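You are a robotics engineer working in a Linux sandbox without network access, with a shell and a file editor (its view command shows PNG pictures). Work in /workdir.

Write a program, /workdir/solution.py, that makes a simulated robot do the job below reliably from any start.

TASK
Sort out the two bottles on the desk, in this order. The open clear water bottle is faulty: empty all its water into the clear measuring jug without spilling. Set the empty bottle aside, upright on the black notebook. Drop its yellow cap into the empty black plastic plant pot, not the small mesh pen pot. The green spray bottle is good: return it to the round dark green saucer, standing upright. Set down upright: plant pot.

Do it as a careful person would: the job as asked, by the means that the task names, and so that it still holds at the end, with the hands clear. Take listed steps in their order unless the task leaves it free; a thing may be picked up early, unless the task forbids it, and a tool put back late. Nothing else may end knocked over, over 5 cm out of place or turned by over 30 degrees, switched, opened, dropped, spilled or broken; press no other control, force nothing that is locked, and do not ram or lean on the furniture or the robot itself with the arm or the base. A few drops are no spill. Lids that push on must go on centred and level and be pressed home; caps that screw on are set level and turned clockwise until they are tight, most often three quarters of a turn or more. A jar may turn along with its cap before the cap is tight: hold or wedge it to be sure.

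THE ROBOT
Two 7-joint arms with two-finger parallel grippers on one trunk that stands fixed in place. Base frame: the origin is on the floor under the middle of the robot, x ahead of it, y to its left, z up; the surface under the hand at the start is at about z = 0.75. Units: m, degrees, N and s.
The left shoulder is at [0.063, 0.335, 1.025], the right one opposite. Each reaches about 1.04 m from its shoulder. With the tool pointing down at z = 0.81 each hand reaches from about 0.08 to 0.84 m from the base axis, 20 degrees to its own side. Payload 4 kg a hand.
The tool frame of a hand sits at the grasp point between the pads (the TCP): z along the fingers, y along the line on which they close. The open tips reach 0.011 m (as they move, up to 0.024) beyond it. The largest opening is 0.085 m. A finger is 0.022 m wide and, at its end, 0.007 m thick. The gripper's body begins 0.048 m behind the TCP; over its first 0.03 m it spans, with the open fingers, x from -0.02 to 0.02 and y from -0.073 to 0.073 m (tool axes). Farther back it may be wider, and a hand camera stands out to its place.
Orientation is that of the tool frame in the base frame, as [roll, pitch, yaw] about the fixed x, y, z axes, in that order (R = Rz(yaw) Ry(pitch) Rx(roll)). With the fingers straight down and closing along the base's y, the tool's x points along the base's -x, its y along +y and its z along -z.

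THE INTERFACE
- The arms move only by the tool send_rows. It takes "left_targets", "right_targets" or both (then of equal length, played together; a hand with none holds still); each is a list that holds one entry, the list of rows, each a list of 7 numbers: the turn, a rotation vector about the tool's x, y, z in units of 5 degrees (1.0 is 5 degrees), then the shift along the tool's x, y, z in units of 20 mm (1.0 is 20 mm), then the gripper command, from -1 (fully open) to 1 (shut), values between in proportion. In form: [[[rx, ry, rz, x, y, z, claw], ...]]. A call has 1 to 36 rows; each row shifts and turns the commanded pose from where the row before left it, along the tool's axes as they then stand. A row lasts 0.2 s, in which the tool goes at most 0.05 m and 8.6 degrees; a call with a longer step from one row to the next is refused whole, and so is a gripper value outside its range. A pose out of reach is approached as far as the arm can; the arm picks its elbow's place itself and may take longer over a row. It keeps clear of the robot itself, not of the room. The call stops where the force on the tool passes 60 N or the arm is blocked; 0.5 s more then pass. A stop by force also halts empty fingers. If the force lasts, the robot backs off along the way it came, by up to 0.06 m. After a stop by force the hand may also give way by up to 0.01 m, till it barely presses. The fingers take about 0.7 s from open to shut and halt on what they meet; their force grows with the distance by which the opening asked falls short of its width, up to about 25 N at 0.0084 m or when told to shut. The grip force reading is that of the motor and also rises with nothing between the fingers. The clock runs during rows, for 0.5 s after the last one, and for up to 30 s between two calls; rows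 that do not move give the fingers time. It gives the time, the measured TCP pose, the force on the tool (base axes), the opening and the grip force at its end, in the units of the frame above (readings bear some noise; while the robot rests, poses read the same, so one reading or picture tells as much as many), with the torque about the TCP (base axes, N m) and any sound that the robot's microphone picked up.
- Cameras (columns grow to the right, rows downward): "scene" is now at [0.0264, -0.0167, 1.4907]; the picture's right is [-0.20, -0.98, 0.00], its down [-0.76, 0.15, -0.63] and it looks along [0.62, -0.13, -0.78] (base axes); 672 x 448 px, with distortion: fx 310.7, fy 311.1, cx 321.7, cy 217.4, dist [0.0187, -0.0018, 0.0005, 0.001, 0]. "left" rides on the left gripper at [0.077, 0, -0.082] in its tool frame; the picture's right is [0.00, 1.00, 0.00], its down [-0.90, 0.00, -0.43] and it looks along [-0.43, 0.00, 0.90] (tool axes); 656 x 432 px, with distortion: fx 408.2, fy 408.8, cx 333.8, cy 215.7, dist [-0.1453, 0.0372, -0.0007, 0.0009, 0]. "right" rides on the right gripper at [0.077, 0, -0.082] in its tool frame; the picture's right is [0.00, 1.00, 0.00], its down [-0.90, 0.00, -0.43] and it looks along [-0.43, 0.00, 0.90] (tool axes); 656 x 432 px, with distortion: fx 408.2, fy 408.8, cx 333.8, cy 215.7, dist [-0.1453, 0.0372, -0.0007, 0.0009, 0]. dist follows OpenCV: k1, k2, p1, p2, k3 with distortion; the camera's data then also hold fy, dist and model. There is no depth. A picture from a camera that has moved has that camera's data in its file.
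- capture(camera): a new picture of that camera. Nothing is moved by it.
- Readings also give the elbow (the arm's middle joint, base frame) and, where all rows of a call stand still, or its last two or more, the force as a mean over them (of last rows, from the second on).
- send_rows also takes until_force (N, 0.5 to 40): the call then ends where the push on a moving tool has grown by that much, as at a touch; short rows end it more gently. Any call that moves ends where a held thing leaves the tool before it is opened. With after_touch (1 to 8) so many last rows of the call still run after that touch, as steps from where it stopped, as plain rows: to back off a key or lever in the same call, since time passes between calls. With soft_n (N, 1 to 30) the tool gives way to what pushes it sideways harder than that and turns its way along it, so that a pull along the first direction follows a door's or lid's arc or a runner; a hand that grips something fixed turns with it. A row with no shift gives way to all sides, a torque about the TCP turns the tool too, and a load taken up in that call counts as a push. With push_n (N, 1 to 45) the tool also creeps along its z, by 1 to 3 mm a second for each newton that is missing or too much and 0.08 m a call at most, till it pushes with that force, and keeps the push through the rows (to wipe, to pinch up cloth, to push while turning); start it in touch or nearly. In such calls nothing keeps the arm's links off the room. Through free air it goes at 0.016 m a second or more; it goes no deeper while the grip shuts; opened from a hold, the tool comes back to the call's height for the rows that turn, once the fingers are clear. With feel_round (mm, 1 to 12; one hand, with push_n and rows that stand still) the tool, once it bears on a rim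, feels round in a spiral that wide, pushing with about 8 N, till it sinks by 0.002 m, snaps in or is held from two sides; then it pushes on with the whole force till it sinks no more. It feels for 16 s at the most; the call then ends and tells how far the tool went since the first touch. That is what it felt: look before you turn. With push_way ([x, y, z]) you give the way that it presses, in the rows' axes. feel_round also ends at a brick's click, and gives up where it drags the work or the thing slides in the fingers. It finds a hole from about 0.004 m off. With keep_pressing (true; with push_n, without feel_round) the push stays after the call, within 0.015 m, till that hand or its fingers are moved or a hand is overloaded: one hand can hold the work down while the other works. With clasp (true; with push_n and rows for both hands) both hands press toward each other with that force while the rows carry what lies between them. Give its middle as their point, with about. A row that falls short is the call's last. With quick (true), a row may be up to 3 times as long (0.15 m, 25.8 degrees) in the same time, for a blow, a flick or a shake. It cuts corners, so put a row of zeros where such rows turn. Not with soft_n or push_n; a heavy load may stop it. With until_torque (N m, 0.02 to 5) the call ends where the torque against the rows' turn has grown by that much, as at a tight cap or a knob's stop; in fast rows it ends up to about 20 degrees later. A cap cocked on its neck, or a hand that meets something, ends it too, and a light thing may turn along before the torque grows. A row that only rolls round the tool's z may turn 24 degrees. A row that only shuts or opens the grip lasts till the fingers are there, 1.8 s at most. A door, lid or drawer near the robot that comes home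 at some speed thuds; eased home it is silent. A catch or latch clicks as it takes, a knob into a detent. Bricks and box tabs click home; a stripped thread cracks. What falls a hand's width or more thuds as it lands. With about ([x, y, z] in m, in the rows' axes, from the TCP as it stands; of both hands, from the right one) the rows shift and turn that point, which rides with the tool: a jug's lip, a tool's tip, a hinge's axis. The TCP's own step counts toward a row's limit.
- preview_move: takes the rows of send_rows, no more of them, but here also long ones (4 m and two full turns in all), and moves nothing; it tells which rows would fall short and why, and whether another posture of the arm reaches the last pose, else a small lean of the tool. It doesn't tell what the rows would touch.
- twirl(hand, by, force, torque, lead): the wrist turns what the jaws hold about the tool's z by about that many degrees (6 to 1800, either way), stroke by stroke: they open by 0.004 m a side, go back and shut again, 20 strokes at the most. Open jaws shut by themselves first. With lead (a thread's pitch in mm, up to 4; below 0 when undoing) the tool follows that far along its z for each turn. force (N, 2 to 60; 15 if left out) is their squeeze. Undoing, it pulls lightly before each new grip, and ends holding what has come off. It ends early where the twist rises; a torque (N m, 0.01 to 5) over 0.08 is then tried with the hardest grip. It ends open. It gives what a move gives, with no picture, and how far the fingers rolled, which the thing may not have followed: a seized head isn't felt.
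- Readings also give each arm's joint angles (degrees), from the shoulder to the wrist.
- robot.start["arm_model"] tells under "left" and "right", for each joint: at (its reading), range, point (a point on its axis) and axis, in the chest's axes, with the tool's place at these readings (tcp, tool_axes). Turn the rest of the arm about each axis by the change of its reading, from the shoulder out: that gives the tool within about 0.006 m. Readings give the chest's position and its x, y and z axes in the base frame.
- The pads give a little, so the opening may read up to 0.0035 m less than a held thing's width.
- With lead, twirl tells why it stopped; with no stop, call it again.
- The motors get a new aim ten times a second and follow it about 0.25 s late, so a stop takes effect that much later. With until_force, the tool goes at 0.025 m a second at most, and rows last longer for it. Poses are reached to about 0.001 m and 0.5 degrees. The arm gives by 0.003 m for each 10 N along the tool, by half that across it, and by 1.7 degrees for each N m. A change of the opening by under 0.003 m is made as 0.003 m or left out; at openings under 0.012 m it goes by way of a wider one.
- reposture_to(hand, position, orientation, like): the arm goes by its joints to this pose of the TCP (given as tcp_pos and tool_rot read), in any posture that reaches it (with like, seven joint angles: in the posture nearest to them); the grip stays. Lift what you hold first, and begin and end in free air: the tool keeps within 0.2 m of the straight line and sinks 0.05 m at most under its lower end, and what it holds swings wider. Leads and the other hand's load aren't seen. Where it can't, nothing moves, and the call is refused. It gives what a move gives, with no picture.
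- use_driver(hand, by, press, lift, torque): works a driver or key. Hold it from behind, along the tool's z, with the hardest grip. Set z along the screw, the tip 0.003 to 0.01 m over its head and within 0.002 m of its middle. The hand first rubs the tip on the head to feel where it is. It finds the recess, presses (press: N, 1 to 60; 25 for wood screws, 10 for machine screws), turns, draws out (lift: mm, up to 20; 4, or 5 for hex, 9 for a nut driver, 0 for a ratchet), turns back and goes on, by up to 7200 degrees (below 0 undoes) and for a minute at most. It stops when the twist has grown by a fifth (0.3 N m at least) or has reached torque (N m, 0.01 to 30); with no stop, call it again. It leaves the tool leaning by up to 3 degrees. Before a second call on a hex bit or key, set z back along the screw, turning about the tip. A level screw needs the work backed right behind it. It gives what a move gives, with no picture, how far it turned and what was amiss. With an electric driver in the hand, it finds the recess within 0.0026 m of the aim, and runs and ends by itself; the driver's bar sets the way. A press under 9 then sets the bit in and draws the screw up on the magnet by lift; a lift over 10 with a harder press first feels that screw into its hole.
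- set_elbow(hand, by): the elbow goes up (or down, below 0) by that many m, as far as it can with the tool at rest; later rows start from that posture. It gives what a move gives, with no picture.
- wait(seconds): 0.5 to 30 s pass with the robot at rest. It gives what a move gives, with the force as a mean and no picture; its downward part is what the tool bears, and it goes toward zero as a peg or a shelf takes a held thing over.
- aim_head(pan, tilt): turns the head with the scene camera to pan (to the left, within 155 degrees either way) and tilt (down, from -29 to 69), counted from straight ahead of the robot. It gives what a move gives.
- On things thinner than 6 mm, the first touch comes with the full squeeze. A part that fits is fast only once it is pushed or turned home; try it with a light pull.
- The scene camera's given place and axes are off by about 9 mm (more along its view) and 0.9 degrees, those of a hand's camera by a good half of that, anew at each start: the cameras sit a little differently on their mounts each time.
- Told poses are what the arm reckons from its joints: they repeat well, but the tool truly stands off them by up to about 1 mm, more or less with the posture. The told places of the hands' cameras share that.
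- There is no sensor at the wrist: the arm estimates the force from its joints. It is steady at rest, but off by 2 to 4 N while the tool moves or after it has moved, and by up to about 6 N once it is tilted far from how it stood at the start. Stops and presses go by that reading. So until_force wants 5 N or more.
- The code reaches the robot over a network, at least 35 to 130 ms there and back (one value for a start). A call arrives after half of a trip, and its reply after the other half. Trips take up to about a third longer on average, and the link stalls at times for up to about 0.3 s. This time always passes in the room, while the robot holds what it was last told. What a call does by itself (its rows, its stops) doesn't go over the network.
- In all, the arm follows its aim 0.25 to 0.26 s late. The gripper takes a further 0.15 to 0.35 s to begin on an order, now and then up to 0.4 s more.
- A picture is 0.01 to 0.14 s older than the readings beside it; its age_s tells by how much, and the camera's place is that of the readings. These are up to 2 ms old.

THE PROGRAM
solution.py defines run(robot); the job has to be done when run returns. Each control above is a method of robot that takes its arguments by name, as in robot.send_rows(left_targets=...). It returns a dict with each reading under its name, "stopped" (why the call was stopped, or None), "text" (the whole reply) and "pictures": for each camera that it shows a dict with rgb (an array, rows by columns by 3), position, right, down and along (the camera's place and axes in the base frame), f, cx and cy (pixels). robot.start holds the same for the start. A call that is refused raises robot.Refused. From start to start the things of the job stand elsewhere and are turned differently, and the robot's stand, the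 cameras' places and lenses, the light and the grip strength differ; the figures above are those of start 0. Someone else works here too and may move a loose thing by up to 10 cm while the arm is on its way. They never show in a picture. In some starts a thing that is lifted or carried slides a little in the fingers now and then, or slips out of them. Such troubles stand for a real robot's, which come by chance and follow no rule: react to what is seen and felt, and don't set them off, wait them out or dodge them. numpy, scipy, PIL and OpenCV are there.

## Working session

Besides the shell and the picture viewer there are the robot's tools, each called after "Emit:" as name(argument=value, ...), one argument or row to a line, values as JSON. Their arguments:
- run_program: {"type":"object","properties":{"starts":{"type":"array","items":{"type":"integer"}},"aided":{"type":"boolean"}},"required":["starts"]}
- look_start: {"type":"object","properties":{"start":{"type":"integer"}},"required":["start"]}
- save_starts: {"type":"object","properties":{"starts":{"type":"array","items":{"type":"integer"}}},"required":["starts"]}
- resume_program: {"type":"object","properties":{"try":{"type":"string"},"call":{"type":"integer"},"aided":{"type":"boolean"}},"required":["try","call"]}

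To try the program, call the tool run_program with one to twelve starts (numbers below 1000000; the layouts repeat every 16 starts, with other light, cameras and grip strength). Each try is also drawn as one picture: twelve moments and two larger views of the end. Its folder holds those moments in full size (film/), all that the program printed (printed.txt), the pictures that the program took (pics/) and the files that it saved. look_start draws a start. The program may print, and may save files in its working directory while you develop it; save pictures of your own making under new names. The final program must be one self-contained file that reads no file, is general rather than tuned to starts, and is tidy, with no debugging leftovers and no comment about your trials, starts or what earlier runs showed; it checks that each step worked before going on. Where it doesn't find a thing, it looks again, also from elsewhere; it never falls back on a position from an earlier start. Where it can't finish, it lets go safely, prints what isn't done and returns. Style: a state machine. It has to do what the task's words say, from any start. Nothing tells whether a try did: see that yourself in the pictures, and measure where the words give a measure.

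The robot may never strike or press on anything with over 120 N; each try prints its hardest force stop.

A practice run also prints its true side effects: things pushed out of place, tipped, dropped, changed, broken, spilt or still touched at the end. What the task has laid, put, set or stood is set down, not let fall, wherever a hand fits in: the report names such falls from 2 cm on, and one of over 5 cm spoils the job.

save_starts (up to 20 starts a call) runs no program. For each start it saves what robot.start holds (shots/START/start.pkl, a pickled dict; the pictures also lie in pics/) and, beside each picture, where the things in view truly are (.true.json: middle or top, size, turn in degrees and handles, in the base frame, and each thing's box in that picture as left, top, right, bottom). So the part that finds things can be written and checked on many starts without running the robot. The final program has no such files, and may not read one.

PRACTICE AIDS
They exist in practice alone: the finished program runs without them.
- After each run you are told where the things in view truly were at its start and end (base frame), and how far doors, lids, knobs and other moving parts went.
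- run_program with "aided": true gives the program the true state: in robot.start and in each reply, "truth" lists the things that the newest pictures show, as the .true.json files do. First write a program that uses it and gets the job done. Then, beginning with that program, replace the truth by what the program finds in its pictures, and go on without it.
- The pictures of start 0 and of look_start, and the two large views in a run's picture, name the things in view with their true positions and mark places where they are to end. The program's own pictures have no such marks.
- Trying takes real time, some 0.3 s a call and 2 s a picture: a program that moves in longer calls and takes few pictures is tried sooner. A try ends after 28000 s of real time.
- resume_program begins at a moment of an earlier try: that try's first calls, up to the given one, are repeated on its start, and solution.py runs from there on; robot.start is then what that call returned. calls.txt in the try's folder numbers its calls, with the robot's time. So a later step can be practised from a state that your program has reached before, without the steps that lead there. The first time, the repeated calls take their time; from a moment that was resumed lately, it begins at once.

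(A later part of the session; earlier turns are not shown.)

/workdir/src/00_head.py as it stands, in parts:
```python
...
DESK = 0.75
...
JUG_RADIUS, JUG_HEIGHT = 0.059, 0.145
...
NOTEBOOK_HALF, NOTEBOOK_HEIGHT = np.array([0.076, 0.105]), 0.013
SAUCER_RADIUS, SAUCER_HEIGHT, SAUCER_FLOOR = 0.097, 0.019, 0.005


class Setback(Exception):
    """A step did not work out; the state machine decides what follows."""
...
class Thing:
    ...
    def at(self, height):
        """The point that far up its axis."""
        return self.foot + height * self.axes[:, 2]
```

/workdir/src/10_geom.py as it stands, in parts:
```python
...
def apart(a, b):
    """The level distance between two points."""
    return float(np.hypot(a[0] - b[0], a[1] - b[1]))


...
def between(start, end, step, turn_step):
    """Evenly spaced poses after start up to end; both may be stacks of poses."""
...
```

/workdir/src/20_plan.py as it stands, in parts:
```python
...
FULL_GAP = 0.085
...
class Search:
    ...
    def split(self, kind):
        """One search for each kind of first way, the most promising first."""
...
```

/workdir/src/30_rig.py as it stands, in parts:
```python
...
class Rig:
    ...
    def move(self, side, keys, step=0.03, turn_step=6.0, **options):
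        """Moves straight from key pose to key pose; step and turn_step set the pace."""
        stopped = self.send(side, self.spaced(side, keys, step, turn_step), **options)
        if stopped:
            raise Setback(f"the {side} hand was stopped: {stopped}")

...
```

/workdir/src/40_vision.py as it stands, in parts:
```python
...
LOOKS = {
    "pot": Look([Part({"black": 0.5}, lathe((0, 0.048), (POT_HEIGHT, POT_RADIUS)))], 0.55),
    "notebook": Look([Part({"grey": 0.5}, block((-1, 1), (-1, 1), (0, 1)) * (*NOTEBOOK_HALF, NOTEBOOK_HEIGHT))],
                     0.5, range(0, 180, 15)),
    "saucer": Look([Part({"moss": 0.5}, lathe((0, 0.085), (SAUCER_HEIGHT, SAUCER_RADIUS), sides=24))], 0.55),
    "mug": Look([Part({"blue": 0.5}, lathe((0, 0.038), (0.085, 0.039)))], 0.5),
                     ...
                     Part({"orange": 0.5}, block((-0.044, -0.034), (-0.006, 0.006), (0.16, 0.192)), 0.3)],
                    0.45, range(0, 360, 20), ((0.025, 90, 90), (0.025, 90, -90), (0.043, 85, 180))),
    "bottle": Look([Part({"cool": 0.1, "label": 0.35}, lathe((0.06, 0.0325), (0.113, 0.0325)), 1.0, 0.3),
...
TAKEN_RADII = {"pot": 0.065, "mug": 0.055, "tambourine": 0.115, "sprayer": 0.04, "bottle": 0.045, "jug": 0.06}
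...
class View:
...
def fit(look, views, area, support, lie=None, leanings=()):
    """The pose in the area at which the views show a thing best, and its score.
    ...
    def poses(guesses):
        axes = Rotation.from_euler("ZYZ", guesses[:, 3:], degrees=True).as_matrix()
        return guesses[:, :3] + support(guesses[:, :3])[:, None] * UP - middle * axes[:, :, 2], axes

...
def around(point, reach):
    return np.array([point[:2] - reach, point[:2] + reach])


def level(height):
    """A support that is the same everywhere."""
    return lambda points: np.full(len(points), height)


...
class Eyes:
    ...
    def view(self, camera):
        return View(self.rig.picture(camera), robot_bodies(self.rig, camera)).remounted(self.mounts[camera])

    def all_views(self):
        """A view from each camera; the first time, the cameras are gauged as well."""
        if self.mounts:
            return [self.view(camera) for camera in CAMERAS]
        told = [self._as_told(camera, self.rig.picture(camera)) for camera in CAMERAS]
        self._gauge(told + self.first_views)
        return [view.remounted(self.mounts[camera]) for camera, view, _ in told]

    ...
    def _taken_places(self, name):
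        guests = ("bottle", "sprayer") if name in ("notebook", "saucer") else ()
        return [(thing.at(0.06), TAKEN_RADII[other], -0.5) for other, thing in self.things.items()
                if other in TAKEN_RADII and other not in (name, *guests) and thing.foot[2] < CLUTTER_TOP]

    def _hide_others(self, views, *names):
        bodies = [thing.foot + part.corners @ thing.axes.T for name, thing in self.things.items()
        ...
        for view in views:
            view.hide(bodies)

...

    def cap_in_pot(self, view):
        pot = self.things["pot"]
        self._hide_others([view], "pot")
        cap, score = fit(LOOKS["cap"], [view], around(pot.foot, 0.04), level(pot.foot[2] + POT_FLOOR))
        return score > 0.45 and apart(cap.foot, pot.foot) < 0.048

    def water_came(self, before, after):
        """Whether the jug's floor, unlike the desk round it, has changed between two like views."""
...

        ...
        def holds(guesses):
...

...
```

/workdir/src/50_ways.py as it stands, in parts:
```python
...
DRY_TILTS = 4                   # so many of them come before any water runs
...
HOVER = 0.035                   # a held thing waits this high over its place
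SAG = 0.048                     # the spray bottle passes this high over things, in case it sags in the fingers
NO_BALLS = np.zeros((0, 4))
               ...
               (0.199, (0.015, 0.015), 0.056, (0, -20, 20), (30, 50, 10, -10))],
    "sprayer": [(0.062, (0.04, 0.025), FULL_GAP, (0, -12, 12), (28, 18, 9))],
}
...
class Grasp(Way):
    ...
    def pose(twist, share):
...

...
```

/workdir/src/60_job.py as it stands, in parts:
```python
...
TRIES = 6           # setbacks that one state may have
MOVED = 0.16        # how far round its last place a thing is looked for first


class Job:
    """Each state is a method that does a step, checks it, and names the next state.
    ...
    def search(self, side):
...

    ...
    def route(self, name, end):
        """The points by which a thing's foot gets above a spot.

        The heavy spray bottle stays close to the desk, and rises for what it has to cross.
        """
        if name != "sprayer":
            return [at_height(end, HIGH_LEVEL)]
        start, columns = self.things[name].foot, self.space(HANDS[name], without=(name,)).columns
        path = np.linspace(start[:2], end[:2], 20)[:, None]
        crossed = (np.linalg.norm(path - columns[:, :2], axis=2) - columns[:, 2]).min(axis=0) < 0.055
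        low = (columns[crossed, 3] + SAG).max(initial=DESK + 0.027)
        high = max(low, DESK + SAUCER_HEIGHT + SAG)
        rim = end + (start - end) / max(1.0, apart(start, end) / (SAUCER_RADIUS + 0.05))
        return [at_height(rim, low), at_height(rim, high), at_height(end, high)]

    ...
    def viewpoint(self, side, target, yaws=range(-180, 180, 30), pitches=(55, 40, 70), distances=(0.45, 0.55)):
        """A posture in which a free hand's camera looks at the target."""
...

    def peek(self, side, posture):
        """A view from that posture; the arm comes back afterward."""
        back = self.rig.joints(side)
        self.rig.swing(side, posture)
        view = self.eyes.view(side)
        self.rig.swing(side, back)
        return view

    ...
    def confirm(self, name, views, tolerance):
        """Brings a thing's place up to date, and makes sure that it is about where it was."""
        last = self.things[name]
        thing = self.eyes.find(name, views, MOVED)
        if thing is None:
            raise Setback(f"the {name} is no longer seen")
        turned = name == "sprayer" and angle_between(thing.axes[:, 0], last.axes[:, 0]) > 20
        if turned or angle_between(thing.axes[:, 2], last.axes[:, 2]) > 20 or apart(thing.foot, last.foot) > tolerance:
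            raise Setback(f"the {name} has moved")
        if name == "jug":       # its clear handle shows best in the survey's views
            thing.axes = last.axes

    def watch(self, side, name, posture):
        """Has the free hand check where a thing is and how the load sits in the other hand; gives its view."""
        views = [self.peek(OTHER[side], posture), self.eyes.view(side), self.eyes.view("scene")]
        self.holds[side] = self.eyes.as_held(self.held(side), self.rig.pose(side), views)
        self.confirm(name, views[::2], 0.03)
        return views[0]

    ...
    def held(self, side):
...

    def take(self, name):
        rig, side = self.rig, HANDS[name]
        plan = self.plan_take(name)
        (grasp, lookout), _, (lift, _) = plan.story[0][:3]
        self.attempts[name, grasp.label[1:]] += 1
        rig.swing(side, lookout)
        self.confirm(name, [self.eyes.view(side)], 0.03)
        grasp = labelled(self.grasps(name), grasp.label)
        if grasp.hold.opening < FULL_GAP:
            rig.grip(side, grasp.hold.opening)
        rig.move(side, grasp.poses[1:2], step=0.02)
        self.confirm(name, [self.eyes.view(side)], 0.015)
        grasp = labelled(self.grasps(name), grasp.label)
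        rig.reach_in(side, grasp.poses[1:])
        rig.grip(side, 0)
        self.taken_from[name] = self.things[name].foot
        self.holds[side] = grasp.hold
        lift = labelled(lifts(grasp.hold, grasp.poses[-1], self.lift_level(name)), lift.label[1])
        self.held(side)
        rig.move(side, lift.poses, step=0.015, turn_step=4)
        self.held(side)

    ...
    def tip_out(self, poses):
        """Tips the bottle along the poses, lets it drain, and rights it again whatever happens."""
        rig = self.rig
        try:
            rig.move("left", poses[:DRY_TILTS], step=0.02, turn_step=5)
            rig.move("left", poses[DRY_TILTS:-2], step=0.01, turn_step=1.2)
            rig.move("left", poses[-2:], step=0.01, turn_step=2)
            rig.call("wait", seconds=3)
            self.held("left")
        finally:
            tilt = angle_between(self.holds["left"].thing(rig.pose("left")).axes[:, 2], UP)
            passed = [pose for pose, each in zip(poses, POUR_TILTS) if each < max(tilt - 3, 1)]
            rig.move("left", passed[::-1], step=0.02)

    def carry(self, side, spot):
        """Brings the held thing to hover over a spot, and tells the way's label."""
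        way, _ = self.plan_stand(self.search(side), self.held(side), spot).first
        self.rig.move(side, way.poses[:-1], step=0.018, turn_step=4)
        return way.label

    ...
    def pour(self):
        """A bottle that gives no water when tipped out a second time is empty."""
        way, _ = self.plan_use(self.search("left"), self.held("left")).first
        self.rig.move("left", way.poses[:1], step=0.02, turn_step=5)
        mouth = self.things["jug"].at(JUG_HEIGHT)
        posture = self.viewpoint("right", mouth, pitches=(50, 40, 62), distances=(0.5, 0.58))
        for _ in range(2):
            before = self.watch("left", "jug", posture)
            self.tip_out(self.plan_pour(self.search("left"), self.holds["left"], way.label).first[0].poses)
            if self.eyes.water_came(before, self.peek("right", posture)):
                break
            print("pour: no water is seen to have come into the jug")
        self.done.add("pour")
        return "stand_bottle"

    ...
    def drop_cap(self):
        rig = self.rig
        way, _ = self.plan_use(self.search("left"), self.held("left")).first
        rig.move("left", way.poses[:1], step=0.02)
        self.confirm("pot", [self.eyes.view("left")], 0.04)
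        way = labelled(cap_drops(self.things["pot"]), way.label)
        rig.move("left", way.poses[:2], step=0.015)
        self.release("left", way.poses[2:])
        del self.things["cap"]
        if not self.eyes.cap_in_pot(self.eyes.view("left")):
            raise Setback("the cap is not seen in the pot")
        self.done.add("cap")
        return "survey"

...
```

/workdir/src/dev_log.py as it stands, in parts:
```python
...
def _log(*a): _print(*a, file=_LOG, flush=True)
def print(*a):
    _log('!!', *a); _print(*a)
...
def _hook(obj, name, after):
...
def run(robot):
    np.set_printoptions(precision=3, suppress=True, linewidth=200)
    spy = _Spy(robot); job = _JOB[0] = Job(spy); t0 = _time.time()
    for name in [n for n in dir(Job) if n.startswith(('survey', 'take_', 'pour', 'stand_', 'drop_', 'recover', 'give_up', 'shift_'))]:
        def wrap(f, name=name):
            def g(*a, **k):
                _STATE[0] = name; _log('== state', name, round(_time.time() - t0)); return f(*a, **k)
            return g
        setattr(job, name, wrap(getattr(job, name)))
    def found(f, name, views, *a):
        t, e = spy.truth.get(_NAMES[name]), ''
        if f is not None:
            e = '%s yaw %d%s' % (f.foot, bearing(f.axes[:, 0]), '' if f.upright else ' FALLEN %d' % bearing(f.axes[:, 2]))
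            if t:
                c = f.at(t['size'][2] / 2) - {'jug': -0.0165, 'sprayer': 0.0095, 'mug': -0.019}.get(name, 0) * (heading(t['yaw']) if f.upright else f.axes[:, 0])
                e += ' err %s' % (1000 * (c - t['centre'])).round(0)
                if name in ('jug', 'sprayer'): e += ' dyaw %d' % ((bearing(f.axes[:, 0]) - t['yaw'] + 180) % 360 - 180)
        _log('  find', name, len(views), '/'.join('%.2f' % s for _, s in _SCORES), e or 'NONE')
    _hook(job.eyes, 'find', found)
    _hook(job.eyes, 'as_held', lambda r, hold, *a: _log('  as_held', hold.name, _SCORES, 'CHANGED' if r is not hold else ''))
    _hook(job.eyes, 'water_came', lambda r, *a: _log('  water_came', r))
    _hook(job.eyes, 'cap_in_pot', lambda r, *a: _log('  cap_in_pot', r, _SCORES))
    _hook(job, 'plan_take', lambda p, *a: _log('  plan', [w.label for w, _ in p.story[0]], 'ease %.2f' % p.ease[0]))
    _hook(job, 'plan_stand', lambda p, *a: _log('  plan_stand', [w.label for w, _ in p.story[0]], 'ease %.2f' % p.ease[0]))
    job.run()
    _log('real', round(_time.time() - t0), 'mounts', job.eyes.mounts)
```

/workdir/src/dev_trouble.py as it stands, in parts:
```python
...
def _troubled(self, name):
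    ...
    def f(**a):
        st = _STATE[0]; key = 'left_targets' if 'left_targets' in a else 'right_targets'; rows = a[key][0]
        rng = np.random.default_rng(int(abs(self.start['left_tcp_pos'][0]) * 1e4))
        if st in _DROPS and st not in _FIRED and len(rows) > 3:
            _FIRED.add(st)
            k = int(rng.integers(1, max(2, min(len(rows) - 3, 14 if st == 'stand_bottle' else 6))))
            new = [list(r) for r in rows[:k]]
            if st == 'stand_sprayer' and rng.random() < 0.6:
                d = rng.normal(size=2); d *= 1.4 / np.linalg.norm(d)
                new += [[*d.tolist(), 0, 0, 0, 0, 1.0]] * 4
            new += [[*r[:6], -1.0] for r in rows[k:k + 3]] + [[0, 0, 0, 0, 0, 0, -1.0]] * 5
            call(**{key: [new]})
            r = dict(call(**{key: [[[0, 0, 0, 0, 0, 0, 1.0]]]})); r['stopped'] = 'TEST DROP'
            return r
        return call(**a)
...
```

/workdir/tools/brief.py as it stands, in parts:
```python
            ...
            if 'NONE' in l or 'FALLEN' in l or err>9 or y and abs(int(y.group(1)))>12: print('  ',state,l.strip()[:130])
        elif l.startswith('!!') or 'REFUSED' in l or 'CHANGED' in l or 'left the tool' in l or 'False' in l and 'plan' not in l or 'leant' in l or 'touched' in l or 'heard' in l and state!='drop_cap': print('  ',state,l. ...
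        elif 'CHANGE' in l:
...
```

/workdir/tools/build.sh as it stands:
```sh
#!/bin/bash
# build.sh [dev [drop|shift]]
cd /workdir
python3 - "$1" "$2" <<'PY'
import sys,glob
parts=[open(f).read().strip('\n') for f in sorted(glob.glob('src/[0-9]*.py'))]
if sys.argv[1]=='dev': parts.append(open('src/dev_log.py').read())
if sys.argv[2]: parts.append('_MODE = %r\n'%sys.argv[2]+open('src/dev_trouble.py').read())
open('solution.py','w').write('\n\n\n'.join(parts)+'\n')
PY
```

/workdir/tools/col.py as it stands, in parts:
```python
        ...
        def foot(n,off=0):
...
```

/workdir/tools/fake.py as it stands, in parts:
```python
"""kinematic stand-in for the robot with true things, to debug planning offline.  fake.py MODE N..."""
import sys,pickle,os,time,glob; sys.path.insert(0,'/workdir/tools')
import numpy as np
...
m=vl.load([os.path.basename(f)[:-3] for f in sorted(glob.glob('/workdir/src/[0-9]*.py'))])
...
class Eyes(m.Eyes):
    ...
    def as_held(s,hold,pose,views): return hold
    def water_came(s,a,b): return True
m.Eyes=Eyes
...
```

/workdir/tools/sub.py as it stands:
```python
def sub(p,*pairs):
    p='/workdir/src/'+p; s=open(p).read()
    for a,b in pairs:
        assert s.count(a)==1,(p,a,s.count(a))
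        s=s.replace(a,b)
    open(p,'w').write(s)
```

```bash
cd /workdir && cp -r src old/src_015 && python3 - <<'E'
import sys; sys.path.insert(0,'tools')
from sub import sub
sub('00_head.py',
("""SAUCER_RADIUS, SAUCER_HEIGHT, SAUCER_FLOOR = 0.097, 0.019, 0.005
""","""SAUCER_RADIUS, SAUCER_HEIGHT, SAUCER_FLOOR = 0.097, 0.019, 0.005
MOVED = 0.16        # how far round its last place a thing is looked for first
"""))
sub('40_vision.py',
('''    def cap_in_pot(self, view):''','''    def has_moved(self, name, views):
        """Whether the views clearly show a standing thing away from its place."""
        look, last = LOOKS[name], self.things[name]
        self._hide_others(views, name)
        thing, score = fit(look, views, around(last.foot, MOVED), level(last.foot[2]),
                           leanings=[*self._taken_places(name), (last.foot, 0.025, 0.25)])
        return score > look.enough and apart(thing.foot, last.foot) > 0.03

    def cap_in_pot(self, view):'''),
("((0.025, 90, 90), (0.025, 90, -90), (0.043, 85, 180))","((0.027, 93, 90), (0.027, 93, -90), (0.043, 85, 180))"))
sub('60_job.py',
("""MOVED = 0.16        # how far round its last place a thing is looked for first
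""","""LEG = 0.06          # a hand that comes down among the things looks about after each such stretch
"""),
("""        low = (columns[crossed, 3] + SAG).max(initial=DESK + 0.027)
""","""        low = columns[crossed, 3].max(initial=DESK) + SAG
"""),
('''    def watch(self, side, name, posture):''','''    def look_about(self, side, views):
        """Makes sure that the tall things near a hand still stand where they stood."""
        for name in TAKEN_RADII:
            thing, hold = self.things.get(name), self.holds[side]
            near = thing and thing.upright and apart(thing.foot, self.rig.pose(side)[0]) < 0.26
            if near and not (hold and hold.name == name) and self.eyes.has_moved(name, views):
                raise Setback(f"the {name} has moved")

    def watch(self, side, name, posture):'''),
('''    def take(self, name):
        rig, side''','''    def descend(self, side, pose):
        """Comes down among the things in short legs, looking about after each."""
        for stop in between(self.rig.pose(side), pose, LEG, 90):
            self.rig.move(side, [stop], step=0.015, turn_step=4)
            self.look_about(side, self.eyes.all_views())

    def take(self, name):
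        rig, side'''),
("""        rig.move(side, grasp.poses[1:2], step=0.02)
""","""        self.descend(side, grasp.poses[1])
"""),
("""            rig.move("left", poses[DRY_TILTS:-2], step=0.01, turn_step=1.2)
""","""            self.look_about("left", [self.peek("right", self.jug_viewpoint()), self.eyes.view("scene")])
            rig.move("left", poses[DRY_TILTS:-2], step=0.01, turn_step=1.2)
"""),
("""        self.rig.move(side, way.poses[:-1], step=0.018, turn_step=4)
""","""        self.rig.move(side, way.poses[:-2], step=0.015, turn_step=4)
        self.descend(side, way.poses[-2])
"""),
("""        mouth = self.things["jug"].at(JUG_HEIGHT)
        posture = self.viewpoint("right", mouth, pitches=(50, 40, 62), distances=(0.5, 0.58))
""","""        posture = self.jug_viewpoint()
"""),
('''    def peek(self, side, posture):''','''    def jug_viewpoint(self):
        return self.viewpoint("right", self.things["jug"].at(JUG_HEIGHT), pitches=(50, 40, 62), distances=(0.5, 0.58))

    def peek(self, side, posture):'''),
("""        rig.move("left", way.poses[:2], step=0.015)
""","""        rig.move("left", way.poses[:1], step=0.015)
        self.descend("left", way.poses[1])
"""),
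("""        turned = name == "sprayer" and angle""","""        turned = name == "sprayer" and last.upright and angle"""),
)
sub('50_ways.py',
("""    "sprayer": [(0.062, (0.04, 0.025), FULL_GAP, (0, -12, 12), (28, 18, 9))],""",
"""    "sprayer": [(0.078, (0.04, 0.025), FULL_GAP, (0, -12, 12), (28, 18, 9))],"""),
("""SAG = 0.048                     # the spray bottle passes this high over things, in case it sags in the fingers""",
"""SAG = 0.048                     # the spray bottle passes this high: it may sag, or drop clear of the fingers"""))
E
cat >> src/dev_trouble.py <<'E'
if 'only' in _MODE:
    TRIES = 3
    _job_init2 = Job.__init__
    def _only(self, robot):
        _job_init2(self, robot); self.done = {'pour', 'bottle', 'cap'}
    Job.__init__ = _only
    _stands = Job.stands_on_goal
    Job.stands_on_goal = lambda self, name: name == 'bottle' or _stands(self, name)
E
sed -i "s/if st == 'stand_sprayer' and rng.random() < 0.6:/if st == 'stand_sprayer':/" src/dev_trouble.py
python3 - <<'E'
import sys; sys.path.insert(0,'/workdir/tools')
from sub import sub
sub('dev_log.py',("    _hook(job.eyes, 'water_came'","    _hook(job.eyes, 'has_moved', lambda r, name, *a: _log('  has_moved', name, '%.2f' % _SCORES[-1][1], (1000 * (_SCORES[-1][0][:2] - job.things[name].foot[:2])).round(0), 'MOVED' if r else ''))\n    _hook(job.eyes, 'water_came'"))
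s=open('/workdir/tools/fake.py').read()
s=s.replace("    def water_came(s,a,b)","    def has_moved(s,n,v): return m.apart(s.things[n].foot,s.rig.robot.W[n].foot)>.03\n    def water_came(s,a,b)")
open('/workdir/tools/fake.py','w').write(s)
s=open('/workdir/tools/brief.py').read()
s=s.replace("        elif l.startswith('!!') or","        elif l.startswith('  has_moved'):\n            w=l.split(); lo['m_'+w[1]]=min(lo.get('m_'+w[1],9),float(w[2]))\n            if 'MOVED' in l or max(abs(float(x)) for x in re.search(r'\\[(.*?)\\]',l).group(1).split())>15: print('  ',state,l.strip())\n        elif l.startswith('!!') or")
open('/workdir/tools/brief.py','w').write(s)
E
grep -n "def carry" -A8 src/60_job.py; grep -n "def plan_stand" -A7 src/60_job.py; python3 tools/fake.py none 0 1; cat tools/fallen.py
```

```text
284:    def carry(self, side, spot):
285-        """Brings the held thing to hover over a spot, and tells the way's label."""
286-        way, _ = self.plan_stand(self.search(side), self.held(side), spot).first
287-        self.rig.move(side, way.poses[:-2], step=0.015, turn_step=4)
288-        self.descend(side, way.poses[-2])
289-        return way.label
290-
291-    def set_down(self, side, spot, label):
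292-        hover, down, *off = labelled(set_downs(self.held(side), spot), label).poses
132:    def plan_stand(self, search, hold, spot):
133-        side = HANDS[hold.name]
134-        ways, space = set_downs(hold, spot, self.route(hold.name, spot)), self.space(side, hold)
135-        search.glide(stretch(ways, np.s_[:-2]), space)
136-        space = replace(space, hand=hand_balls(hold.opening), load=NO_BALLS)
137-        return search.glide(stretch(ways, np.s_[-2:]), space, Way.same)
138-
139-    # ---- looking
0 t168 cpu14 bot (-115,25) (-150,0) 0.82 | cap (40,90) 20 0.92 | spr (0,0,70,False) 75 1.00
1 t148 cpu19 bot (-55,25) (-150,0) 0.79 | cap (-60,90) -80 1.00 | spr (0,180,50,True) -60 1.00
"""fallen.py NAME N: share of random fallen poses for which a plan exists"""
import sys; sys.path.insert(0,'/workdir/tools')
from fake import *
import traceback
import why; WHY=[]; why.patch(m,WHY)
name=sys.argv[1]; res=[]; t0=time.time()
for k in range(int(sys.argv[2]),int(sys.argv[3])):
    F=Fake(k,'none'); job=F.job=m.Job(F); rng=np.random.default_rng(k); W=F.W
    job.done={'pour'} if name=='bottle' else {'pour','bottle','cap'}
    if name=='sprayer': W['bottle']=m.Thing(W['notebook'].at(.013)); a,b=W['sprayer'].foot,W['saucer'].foot
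    else: a,b=W['jug'].foot,W['notebook'].foot
    for _ in range(2000):
        yaw=rng.uniform(0,360); f=a+(b-a)*rng.random()+rng.normal(size=3)*.06; f[2]=.75+m.LOOKS[name].lies[0][0]
        T=m.Thing(f,Rot.from_euler('ZYZ',[yaw,90,rng.choice([90,-90])],degrees=True).as_matrix())
        front=W['notebook'].foot[0]+.115
        if all(.43<T.at(z)[0]<max(front,.88)-.03 and all(m.apart(T.at(z),o.foot)>.03+dict(RAD,jug=.055,pot=.055,mug=.04)[j] for j,o in W.items() if j not in (name,'saucer','notebook','cap')) for z in (0,.05,.1,.15,.2)): break
    WHY.clear(); W[name]=T; job.survey(); stage=[0]
    keep=m.Search._keep
    def K(s,*a):
        r=keep(s,*a); stage[0]=max(stage[0],len(s.story[0])); return r
    m.Search._keep=K
    try: p=job.plan_take(name); e=p.ease[0]; info=[w.label for w,_ in p.story[0]][::3]
    except m.Setback as x: e=0; info='stage %d'%stage[0]
    m.Search._keep=keep; res.append(e)
    if e<.4: print(k,T.at(.1).round(2),round(yaw),'%.2f'%e,info,'near',*['%s %.2f'%(j[:3],m.apart(T.at(.1),o.foot)) for j,o in W.items() if j in('pot','jug','mug','tambourine','sprayer') and j!=name and m.apart(T.at(.1),o.foot)<.17],*WHY[:6],flush=True)
res=np.array(res); print('ok',(res>0).mean(),'easy',(res>.4).mean(),'cpu',(time.time()-t0)/len(res))
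```

```bash
cd /workdir && python3 - <<'E'
import sys; sys.path.insert(0,'tools')
from sub import sub
sub('60_job.py',
('''        for name in TAKEN_RADII:
            thing, hold = self.things.get(name), self.holds[side]
            near = thing and thing.upright and apart(thing.foot, self.rig.pose(side)[0]) < 0.26
            if near and not (hold and hold.name == name) and self.eyes.has_moved(name, views):
                raise Setback(f"the {name} has moved")
''','''        load = self.holds[side] and self.held(side).name
        for name, thing in self.things.items():
            near = name in TAKEN_RADII and name != load and apart(thing.foot, self.rig.pose(side)[0]) < 0.26
            if near and thing.upright and self.eyes.has_moved(name, views):
                raise Setback(f"the {name} has moved")
'''))
E
tools/build.sh dev drop+only
```

```text
(no output)
```

Emit:
run_program(
  starts=[0,1,2,4,6,9,13,15],
  aided=true,
)

```text
start 0: the program ran to its end; ended at 157 s after 79 calls; force stops 0; side effects: none; picture: runs/016_start0/film.png
truly, at the start (base frame, m): water bottle middle [0.576, -0.103, 0.856], turned 54.0 degrees; water jug middle [0.526, 0.12, 0.822], turned -134.0 degrees; song notebook middle [0.76, 0.28, 0.756], turned -10.0 degrees; lid middle [0.57, 0.47, 0.756], turned -90.0 degrees; plastic plant pot middle [0.554, 0.331, 0.81], turned 122.0 degrees; plant mister middle [0.643, -0.216, 0.862], turned 16.0 degrees; plant saucer middle [0.48, -0.55, 0.76], turned -94.0 degrees; plant mister trigger middle [0.613, -0.225, 0.93], turned to -0.0 degrees (shut 0.0, open 20.0)
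truly, at the end (base frame, m): water bottle middle [0.576, -0.103, 0.856], turned 54.0 degrees; water jug middle [0.526, 0.12, 0.822], turned -134.0 degrees; song notebook middle [0.76, 0.28, 0.756], turned -10.0 degrees; lid middle [0.57, 0.47, 0.756], turned -90.0 degrees; plastic plant pot middle [0.554, 0.331, 0.81], turned 122.0 degrees; plant mister middle [0.454, -0.593, 0.867], turned 17.0 degrees; plant saucer middle [0.465, -0.588, 0.76], turned -91.0 degrees; plant mister trigger middle [0.425, -0.601, 0.935], turned to -0.0 degrees (shut 0.0, open 20.0)
truly, parts that move: plant mister trigger turns from 0 (shut) to 20 (open) degrees: -0 at the start, -0 to -0 on the way, -0 at the end; a six piano key turns from 0 (shut) to 2 (open) degrees: -0 at the start, -0 to -0 on the way, -0 at the end; b six piano key turns from 0 (shut) to 2 (open) degrees: -0 at the start, -0 to -0 on the way, -0 at the end; g six piano key turns from 0 (shut) to 2 (open) degrees: -0 at the start, -0 to -0 on the way, -0 at the end; f six piano key turns from 0 (shut) to 2 (open) degrees: -0 at the start, -0 to -0 on the way, -0 at the end; e six piano key turns from 0 (shut) to 2 (open) degrees: -0 at the start, -0 to -0 on the way, -0 at the end; c seven piano key turns from 0 (shut) to 2 (open) degrees: -0 at the start, -0 to -0 on the way, -0 at the end; top pedestal drawer slides from 0 (shut) to 455 (open) mm: 0 at the start, 0 to 0 on the way, 0 at the end
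stand_sprayer: the right hand was stopped: TEST DROP

start 1: the program ran to its end; ended at 129 s after 70 calls; force stops 0; side effects: none; picture: runs/016_start1/film.png
truly, at the start (base frame, m): water bottle middle [0.554, -0.264, 0.856], turned -17.0 degrees; water jug middle [0.5, 0.084, 0.822], turned 83.0 degrees; song notebook middle [0.777, 0.307, 0.756], turned 26.0 degrees; lid middle [0.62, 0.47, 0.756], turned -90.0 degrees; plastic plant pot middle [0.553, 0.314, 0.81], turned -148.0 degrees; plant mister middle [0.808, -0.217, 0.862], turned -157.0 degrees; plant saucer middle [0.522, -0.545, 0.76], turned -101.0 degrees
truly, at the end (base frame, m): water bottle middle [0.554, -0.264, 0.856], turned -17.0 degrees; water jug middle [0.5, 0.084, 0.822], turned 83.0 degrees; song notebook middle [0.777, 0.307, 0.756], turned 26.0 degrees; lid middle [0.62, 0.47, 0.756], turned -90.0 degrees; plastic plant pot middle [0.553, 0.314, 0.81], turned -148.0 degrees; plant mister middle [0.532, -0.533, 0.867], turned -149.0 degrees; plant saucer middle [0.522, -0.545, 0.759], turned -101.0 degrees; plant mister trigger middle [0.558, -0.518, 0.935], turned to -0.0 degrees (shut 0.0, open 20.0)
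truly, parts that move: plant mister trigger turns from 0 (shut) to 20 (open) degrees: -0 at the start, -0 to -0 on the way, -0 at the end; a six piano key turns from 0 (shut) to 2 (open) degrees: -0 at the start, -0 to -0 on the way, -0 at the end; g six piano key turns from 0 (shut) to 2 (open) degrees: -0 at the start, -0 to -0 on the way, -0 at the end; b six piano key turns from 0 (shut) to 2 (open) degrees: -0 at the start, -0 to -0 on the way, -0 at the end; f six piano key turns from 0 (shut) to 2 (open) degrees: -0 at the start, -0 to -0 on the way, -0 at the end; e six piano key turns from 0 (shut) to 2 (open) degrees: -0 at the start, -0 to -0 on the way, -0 at the end; c seven piano key turns from 0 (shut) to 2 (open) degrees: -0 at the start, -0 to -0 on the way, -0 at the end; d six piano key turns from 0 (shut) to 2 (open) degrees: -0 at the start, -0 to -0 on the way, -0 at the end
stand_sprayer: the right hand was stopped: TEST DROP

start 2: the program ran to its end; ended at 255 s after 134 calls; force stops 0; side effects: none; picture: runs/016_start2/film.png
truly, at the start (base frame, m): water bottle middle [0.532, -0.213, 0.856], turned -56.0 degrees; water jug middle [0.512, 0.091, 0.822], turned -119.0 degrees; song notebook middle [0.758, 0.217, 0.756], turned -103.0 degrees; lid middle [0.62, 0.42, 0.756], turned -90.0 degrees; plastic plant pot middle [0.496, 0.329, 0.81], turned -128.0 degrees; plant mister middle [0.727, -0.414, 0.862], turned -141.0 degrees; plant saucer middle [0.522, -0.594, 0.76], turned -111.0 degrees
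truly, at the end (base frame, m): water bottle middle [0.532, -0.213, 0.856], turned -56.0 degrees; water jug middle [0.512, 0.091, 0.822], turned -119.0 degrees; song notebook middle [0.758, 0.217, 0.756], turned -103.0 degrees; lid middle [0.62, 0.42, 0.756], turned -90.0 degrees; plastic plant pot middle [0.496, 0.329, 0.81], turned -128.0 degrees; plant mister middle [0.529, -0.594, 0.867], turned 148.0 degrees; plant saucer middle [0.522, -0.594, 0.76], turned -111.0 degrees; plant mister trigger middle [0.556, -0.61, 0.935], turned to -0.0 degrees (shut 0.0, open 20.0)
truly, parts that move: plant mister trigger turns from 0 (shut) to 20 (open) degrees: -0 at the start, -0 to -0 on the way, -0 at the end; b six piano key turns from 0 (shut) to 2 (open) degrees: -0 at the start, -0 to -0 on the way, -0 at the end; c seven piano key turns from 0 (shut) to 2 (open) degrees: -0 at the start, -0 to -0 on the way, -0 at the end; a six piano key turns from 0 (shut) to 2 (open) degrees: -0 at the start, -0 to -0 on the way, -0 at the end; g six piano key turns from 0 (shut) to 2 (open) degrees: -0 at the start, -0 to -0 on the way, -0 at the end; a sharp six piano key turns from 0 (shut) to 2 (open) degrees: -0 at the start, -0 to -0 on the way, -0 at the end; top pedestal drawer slides from 0 (shut) to 455 (open) mm: 0 at the start, 0 to 0 on the way, 0 at the end
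take_sprayer: the right hand was stopped: stopped in row 4 (right hand): the held thing left the tool; the commanded pose is now the measured one
stand_sprayer: the right hand was stopped: TEST DROP
take_sprayer: the right hand was stopped: stopped in row 5 (right hand): the held thing left the tool; the commanded pose is now the measured one

start 4: the program ran to its end; ended at 253 s after 111 calls; force stops 0; side effects: saucer tipped; mister tipped; saucer was pushed out of place; mister was dropped, not set down; picture: runs/016_start4/film.png
truly, at the start (base frame, m): water bottle middle [0.457, -0.07, 0.856], turned -90.0 degrees; water jug middle [0.573, 0.068, 0.822], turned -2.0 degrees; song notebook middle [0.784, 0.233, 0.756], turned 168.0 degrees; lid middle [0.62, 0.42, 0.756], turned -90.0 degrees; plastic plant pot middle [0.513, 0.241, 0.81], turned 20.0 degrees; plant mister middle [0.765, -0.254, 0.862], turned -176.0 degrees; plant saucer middle [0.507, -0.336, 0.76], turned -4.0 degrees
truly, at the end (base frame, m): water bottle middle [0.457, -0.07, 0.856], turned -90.0 degrees; water jug middle [0.573, 0.068, 0.822], turned -2.0 degrees; song notebook middle [0.784, 0.233, 0.756], turned 168.0 degrees; lid middle [0.62, 0.42, 0.756], turned -90.0 degrees; plastic plant pot middle [0.513, 0.241, 0.81], turned 20.0 degrees; plant mister middle [0.633, -0.403, 0.772], turned 155.0 degrees; plant saucer middle [0.257, -0.389, 0.01], turned 11.0 degrees; plant mister trigger middle [0.632, -0.478, 0.766], turned to -0.0 degrees (shut 0.0, open 20.0)
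truly, parts that move: plant mister trigger turns from 0 (shut) to 20 (open) degrees: -0 at the start, -0 to -0 on the way, -0 at the end; a six piano key turns from 0 (shut) to 2 (open) degrees: -0 at the start, -0 to -0 on the way, -0 at the end; g six piano key turns from 0 (shut) to 2 (open) degrees: -0 at the start, -0 to -0 on the way, -0 at the end; b six piano key turns from 0 (shut) to 2 (open) degrees: -0 at the start, -0 to -0 on the way, -0 at the end; f six piano key turns from 0 (shut) to 2 (open) degrees: -0 at the start, -0 to -0 on the way, -0 at the end; e six piano key turns from 0 (shut) to 2 (open) degrees: -0 at the start, -0 to -0 on the way, -0 at the end; d six piano key turns from 0 (shut) to 2 (open) degrees: -0 at the start, -0 to -0 on the way, -0 at the end; c seven piano key turns from 0 (shut) to 2 (open) degrees: -0 at the start, -0 to -0 on the way, -0 at the end
stand_sprayer: the right hand was stopped: TEST DROP
survey: the saucer is not to be found
survey: the saucer is not to be found
survey: the saucer is not to be found
Not done: stand the spray bottle on the saucer.

start 6: the program ran to its end; ended at 98 s after 52 calls; force stops 0; side effects: none; picture: runs/016_start6/film.png
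truly, at the start (base frame, m): water bottle middle [0.598, -0.265, 0.856], turned 83.0 degrees; water jug middle [0.555, 0.136, 0.822], turned 109.0 degrees; song notebook middle [0.86, 0.28, 0.756], turned -10.0 degrees; lid middle [0.67, 0.47, 0.756], turned -90.0 degrees; plastic plant pot middle [0.54, 0.393, 0.81], turned -111.0 degrees; plant mister middle [0.752, -0.295, 0.862], turned 0.0 degrees; plant saucer middle [0.622, -0.476, 0.76], turned 106.0 degrees
truly, at the end (base frame, m): water bottle middle [0.598, -0.265, 0.856], turned 83.0 degrees; water jug middle [0.555, 0.136, 0.822], turned 109.0 degrees; song notebook middle [0.86, 0.28, 0.756], turned -10.0 degrees; lid middle [0.67, 0.47, 0.756], turned -90.0 degrees; plastic plant pot middle [0.54, 0.393, 0.81], turned -111.0 degrees; plant mister middle [0.622, -0.472, 0.867], turned -60.0 degrees; plant saucer middle [0.622, -0.476, 0.76], turned 106.0 degrees; plant mister trigger middle [0.606, -0.445, 0.935], turned to -0.0 degrees (shut 0.0, open 20.0)
truly, parts that move: plant mister trigger turns from 0 (shut) to 20 (open) degrees: -0 at the start, -0 to -0 on the way, -0 at the end; b six piano key turns from 0 (shut) to 2 (open) degrees: -0 at the start, -0 to -0 on the way, -0 at the end; a six piano key turns from 0 (shut) to 2 (open) degrees: -0 at the start, -0 to -0 on the way, -0 at the end; c seven piano key turns from 0 (shut) to 2 (open) degrees: -0 at the start, -0 to -0 on the way, -0 at the end; g six piano key turns from 0 (shut) to 2 (open) degrees: -0 at the start, -0 to -0 on the way, -0 at the end
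stand_sprayer: the right hand was stopped: TEST DROP

start 9: the program ran to its end; ended at 136 s after 67 calls; force stops 0; side effects: mister tipped; mister was dropped, not set down; picture: runs/016_start9/film.png
truly, at the start (base frame, m): water bottle middle [0.525, -0.321, 0.856], turned 135.0 degrees; water jug middle [0.579, 0.047, 0.822], turned 38.0 degrees; song notebook middle [0.86, 0.23, 0.756], turned -10.0 degrees; lid middle [0.67, 0.42, 0.756], turned -90.0 degrees; plastic plant pot middle [0.598, 0.239, 0.81], turned -104.0 degrees; plant mister middle [0.858, -0.328, 0.862], turned -173.0 degrees; plant saucer middle [0.591, -0.53, 0.76], turned -15.0 degrees
truly, at the end (base frame, m): water bottle middle [0.525, -0.321, 0.856], turned 135.0 degrees; water jug middle [0.579, 0.047, 0.822], turned 38.0 degrees; song notebook middle [0.86, 0.23, 0.756], turned -10.0 degrees; lid middle [0.67, 0.42, 0.756], turned -90.0 degrees; plastic plant pot middle [0.598, 0.239, 0.81], turned -104.0 degrees; plant mister middle [0.747, -0.429, 0.777], turned 88.0 degrees; plant saucer middle [0.585, -0.54, 0.76], turned -14.0 degrees; plant mister trigger middle [0.678, -0.456, 0.781], turned to -0.0 degrees (shut 0.0, open 20.0)
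truly, parts that move: plant mister trigger turns from 0 (shut) to 20 (open) degrees: -0 at the start, -0 to -0 on the way, -0 at the end; b six piano key turns from 0 (shut) to 2 (open) degrees: -0 at the start, -0 to -0 on the way, -0 at the end; a six piano key turns from 0 (shut) to 2 (open) degrees: -0 at the start, -0 to -0 on the way, -0 at the end; c seven piano key turns from 0 (shut) to 2 (open) degrees: -0 at the start, -0 to -0 on the way, -0 at the end; g six piano key turns from 0 (shut) to 2 (open) degrees: -0 at the start, -0 to -0 on the way, -0 at the end; f six piano key turns from 0 (shut) to 2 (open) degrees: -0 at the start, -0 to -0 on the way, -0 at the end; e six piano key turns from 0 (shut) to 2 (open) degrees: -0 at the start, -0 to -0 on the way, -0 at the end; a sharp six piano key turns from 0 (shut) to 2 (open) degrees: -0 at the start, -0 to -0 on the way, -0 at the end
take_sprayer: the right hand was stopped: stopped in row 4 (right hand): the held thing left the tool; the commanded pose is now the measured one
stand_sprayer: the right hand was stopped: TEST DROP
take_sprayer: there is no way to take the sprayer and go on
take_sprayer: there is no way to take the sprayer and go on
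Not done: stand the spray bottle on the saucer.

start 13: the program ran to its end; ended at 138 s after 77 calls; force stops 0; side effects: saucer was pushed out of place; picture: runs/016_start13/film.png
truly, at the start (base frame, m): water bottle middle [0.426, -0.038, 0.856], turned -119.0 degrees; water jug middle [0.536, 0.122, 0.822], turned -62.0 degrees; song notebook middle [0.734, 0.329, 0.756], turned -5.0 degrees; lid middle [0.57, 0.47, 0.756], turned -90.0 degrees; plastic plant pot middle [0.442, 0.421, 0.81], turned 171.0 degrees; plant mister middle [0.724, -0.336, 0.862], turned -22.0 degrees; plant saucer middle [0.525, -0.237, 0.76], turned -110.0 degrees
truly, at the end (base frame, m): water bottle middle [0.426, -0.038, 0.856], turned -119.0 degrees; water jug middle [0.536, 0.122, 0.822], turned -62.0 degrees; song notebook middle [0.734, 0.329, 0.756], turned -5.0 degrees; lid middle [0.57, 0.47, 0.756], turned -90.0 degrees; plastic plant pot middle [0.442, 0.421, 0.81], turned 171.0 degrees; plant mister middle [0.527, -0.192, 0.867], turned -7.0 degrees; plant saucer middle [0.537, -0.201, 0.76], turned 178.0 degrees; plant mister trigger middle [0.497, -0.188, 0.935], turned to -0.0 degrees (shut 0.0, open 20.0); tambourine middle [0.755, -0.54, 0.774], turned -90.0 degrees; computer mouse middle [0.75, 0.5, 0.769], turned -82.0 degrees
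truly, parts that move: plant mister trigger turns from 0 (shut) to 20 (open) degrees: -0 at the start, -0 to -0 on the way, -0 at the end; b six piano key turns from 0 (shut) to 2 (open) degrees: -0 at the start, -0 to -0 on the way, -0 at the end; a six piano key turns from 0 (shut) to 2 (open) degrees: -0 at the start, -0 to -0 on the way, -0 at the end; c seven piano key turns from 0 (shut) to 2 (open) degrees: -0 at the start, -0 to -0 on the way, -0 at the end; g six piano key turns from 0 (shut) to 2 (open) degrees: -0 at the start, -0 to -0 on the way, -0 at the end; f six piano key turns from 0 (shut) to 2 (open) degrees: -0 at the start, -0 to -0 on the way, -0 at the end; a sharp six piano key turns from 0 (shut) to 2 (open) degrees: -0 at the start, -0 to -0 on the way, -0 at the end; e six piano key turns from 0 (shut) to 2 (open) degrees: -0 at the start, -0 to -0 on the way, -0 at the end
stand_sprayer: the right hand was stopped: TEST DROP

start 15: the program ran to its end; ended at 259 s after 115 calls; force stops 0; side effects: mister tipped; saucer was pushed out of place; mister was dropped, not set down; picture: runs/016_start15/film.png
truly, at the start (base frame, m): water bottle middle [0.607, -0.075, 0.856], turned -146.0 degrees; water jug middle [0.611, 0.093, 0.822], turned 104.0 degrees; song notebook middle [0.81, 0.23, 0.756], turned -10.0 degrees; lid middle [0.62, 0.42, 0.756], turned -90.0 degrees; plastic plant pot middle [0.517, 0.279, 0.81], turned -172.0 degrees; plant mister middle [0.823, -0.38, 0.862], turned -165.0 degrees; plant saucer middle [0.572, -0.298, 0.76], turned 88.0 degrees
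truly, at the end (base frame, m): water bottle middle [0.607, -0.075, 0.856], turned -146.0 degrees; water jug middle [0.611, 0.093, 0.822], turned 104.0 degrees; song notebook middle [0.81, 0.23, 0.756], turned -10.0 degrees; lid middle [0.62, 0.42, 0.756], turned -90.0 degrees; plastic plant pot middle [0.517, 0.279, 0.81], turned -172.0 degrees; plant mister middle [0.646, -0.262, 0.772], turned -162.0 degrees; plant saucer middle [0.265, -0.472, 0.01], turned 150.0 degrees
truly, parts that move: plant mister trigger turns from 0 (shut) to 20 (open) degrees: -0 at the start, -0 to -0 on the way, -0 at the end; b six piano key turns from 0 (shut) to 2 (open) degrees: -0 at the start, -0 to -0 on the way, -0 at the end; c seven piano key turns from 0 (shut) to 2 (open) degrees: -0 at the start, -0 to -0 on the way, -0 at the end; a six piano key turns from 0 (shut) to 2 (open) degrees: -0 at the start, -0 to -0 on the way, -0 at the end; g six piano key turns from 0 (shut) to 2 (open) degrees: -0 at the start, -0 to -0 on the way, -0 at the end; a sharp six piano key turns from 0 (shut) to 2 (open) degrees: -0 at the start, -0 to -0 on the way, -0 at the end; f six piano key turns from 0 (shut) to 2 (open) degrees: -0 at the start, -0 to -0 on the way, -0 at the end; g sharp six piano key turns from 0 (shut) to 2 (open) degrees: -0 at the start, -0 to -0 on the way, -0 at the end
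stand_sprayer: the right hand was stopped: TEST DROP
survey: the saucer is not to be found
survey: the saucer is not to be found
survey: the saucer is not to be found
Not done: stand the spray bottle on the saucer.
```

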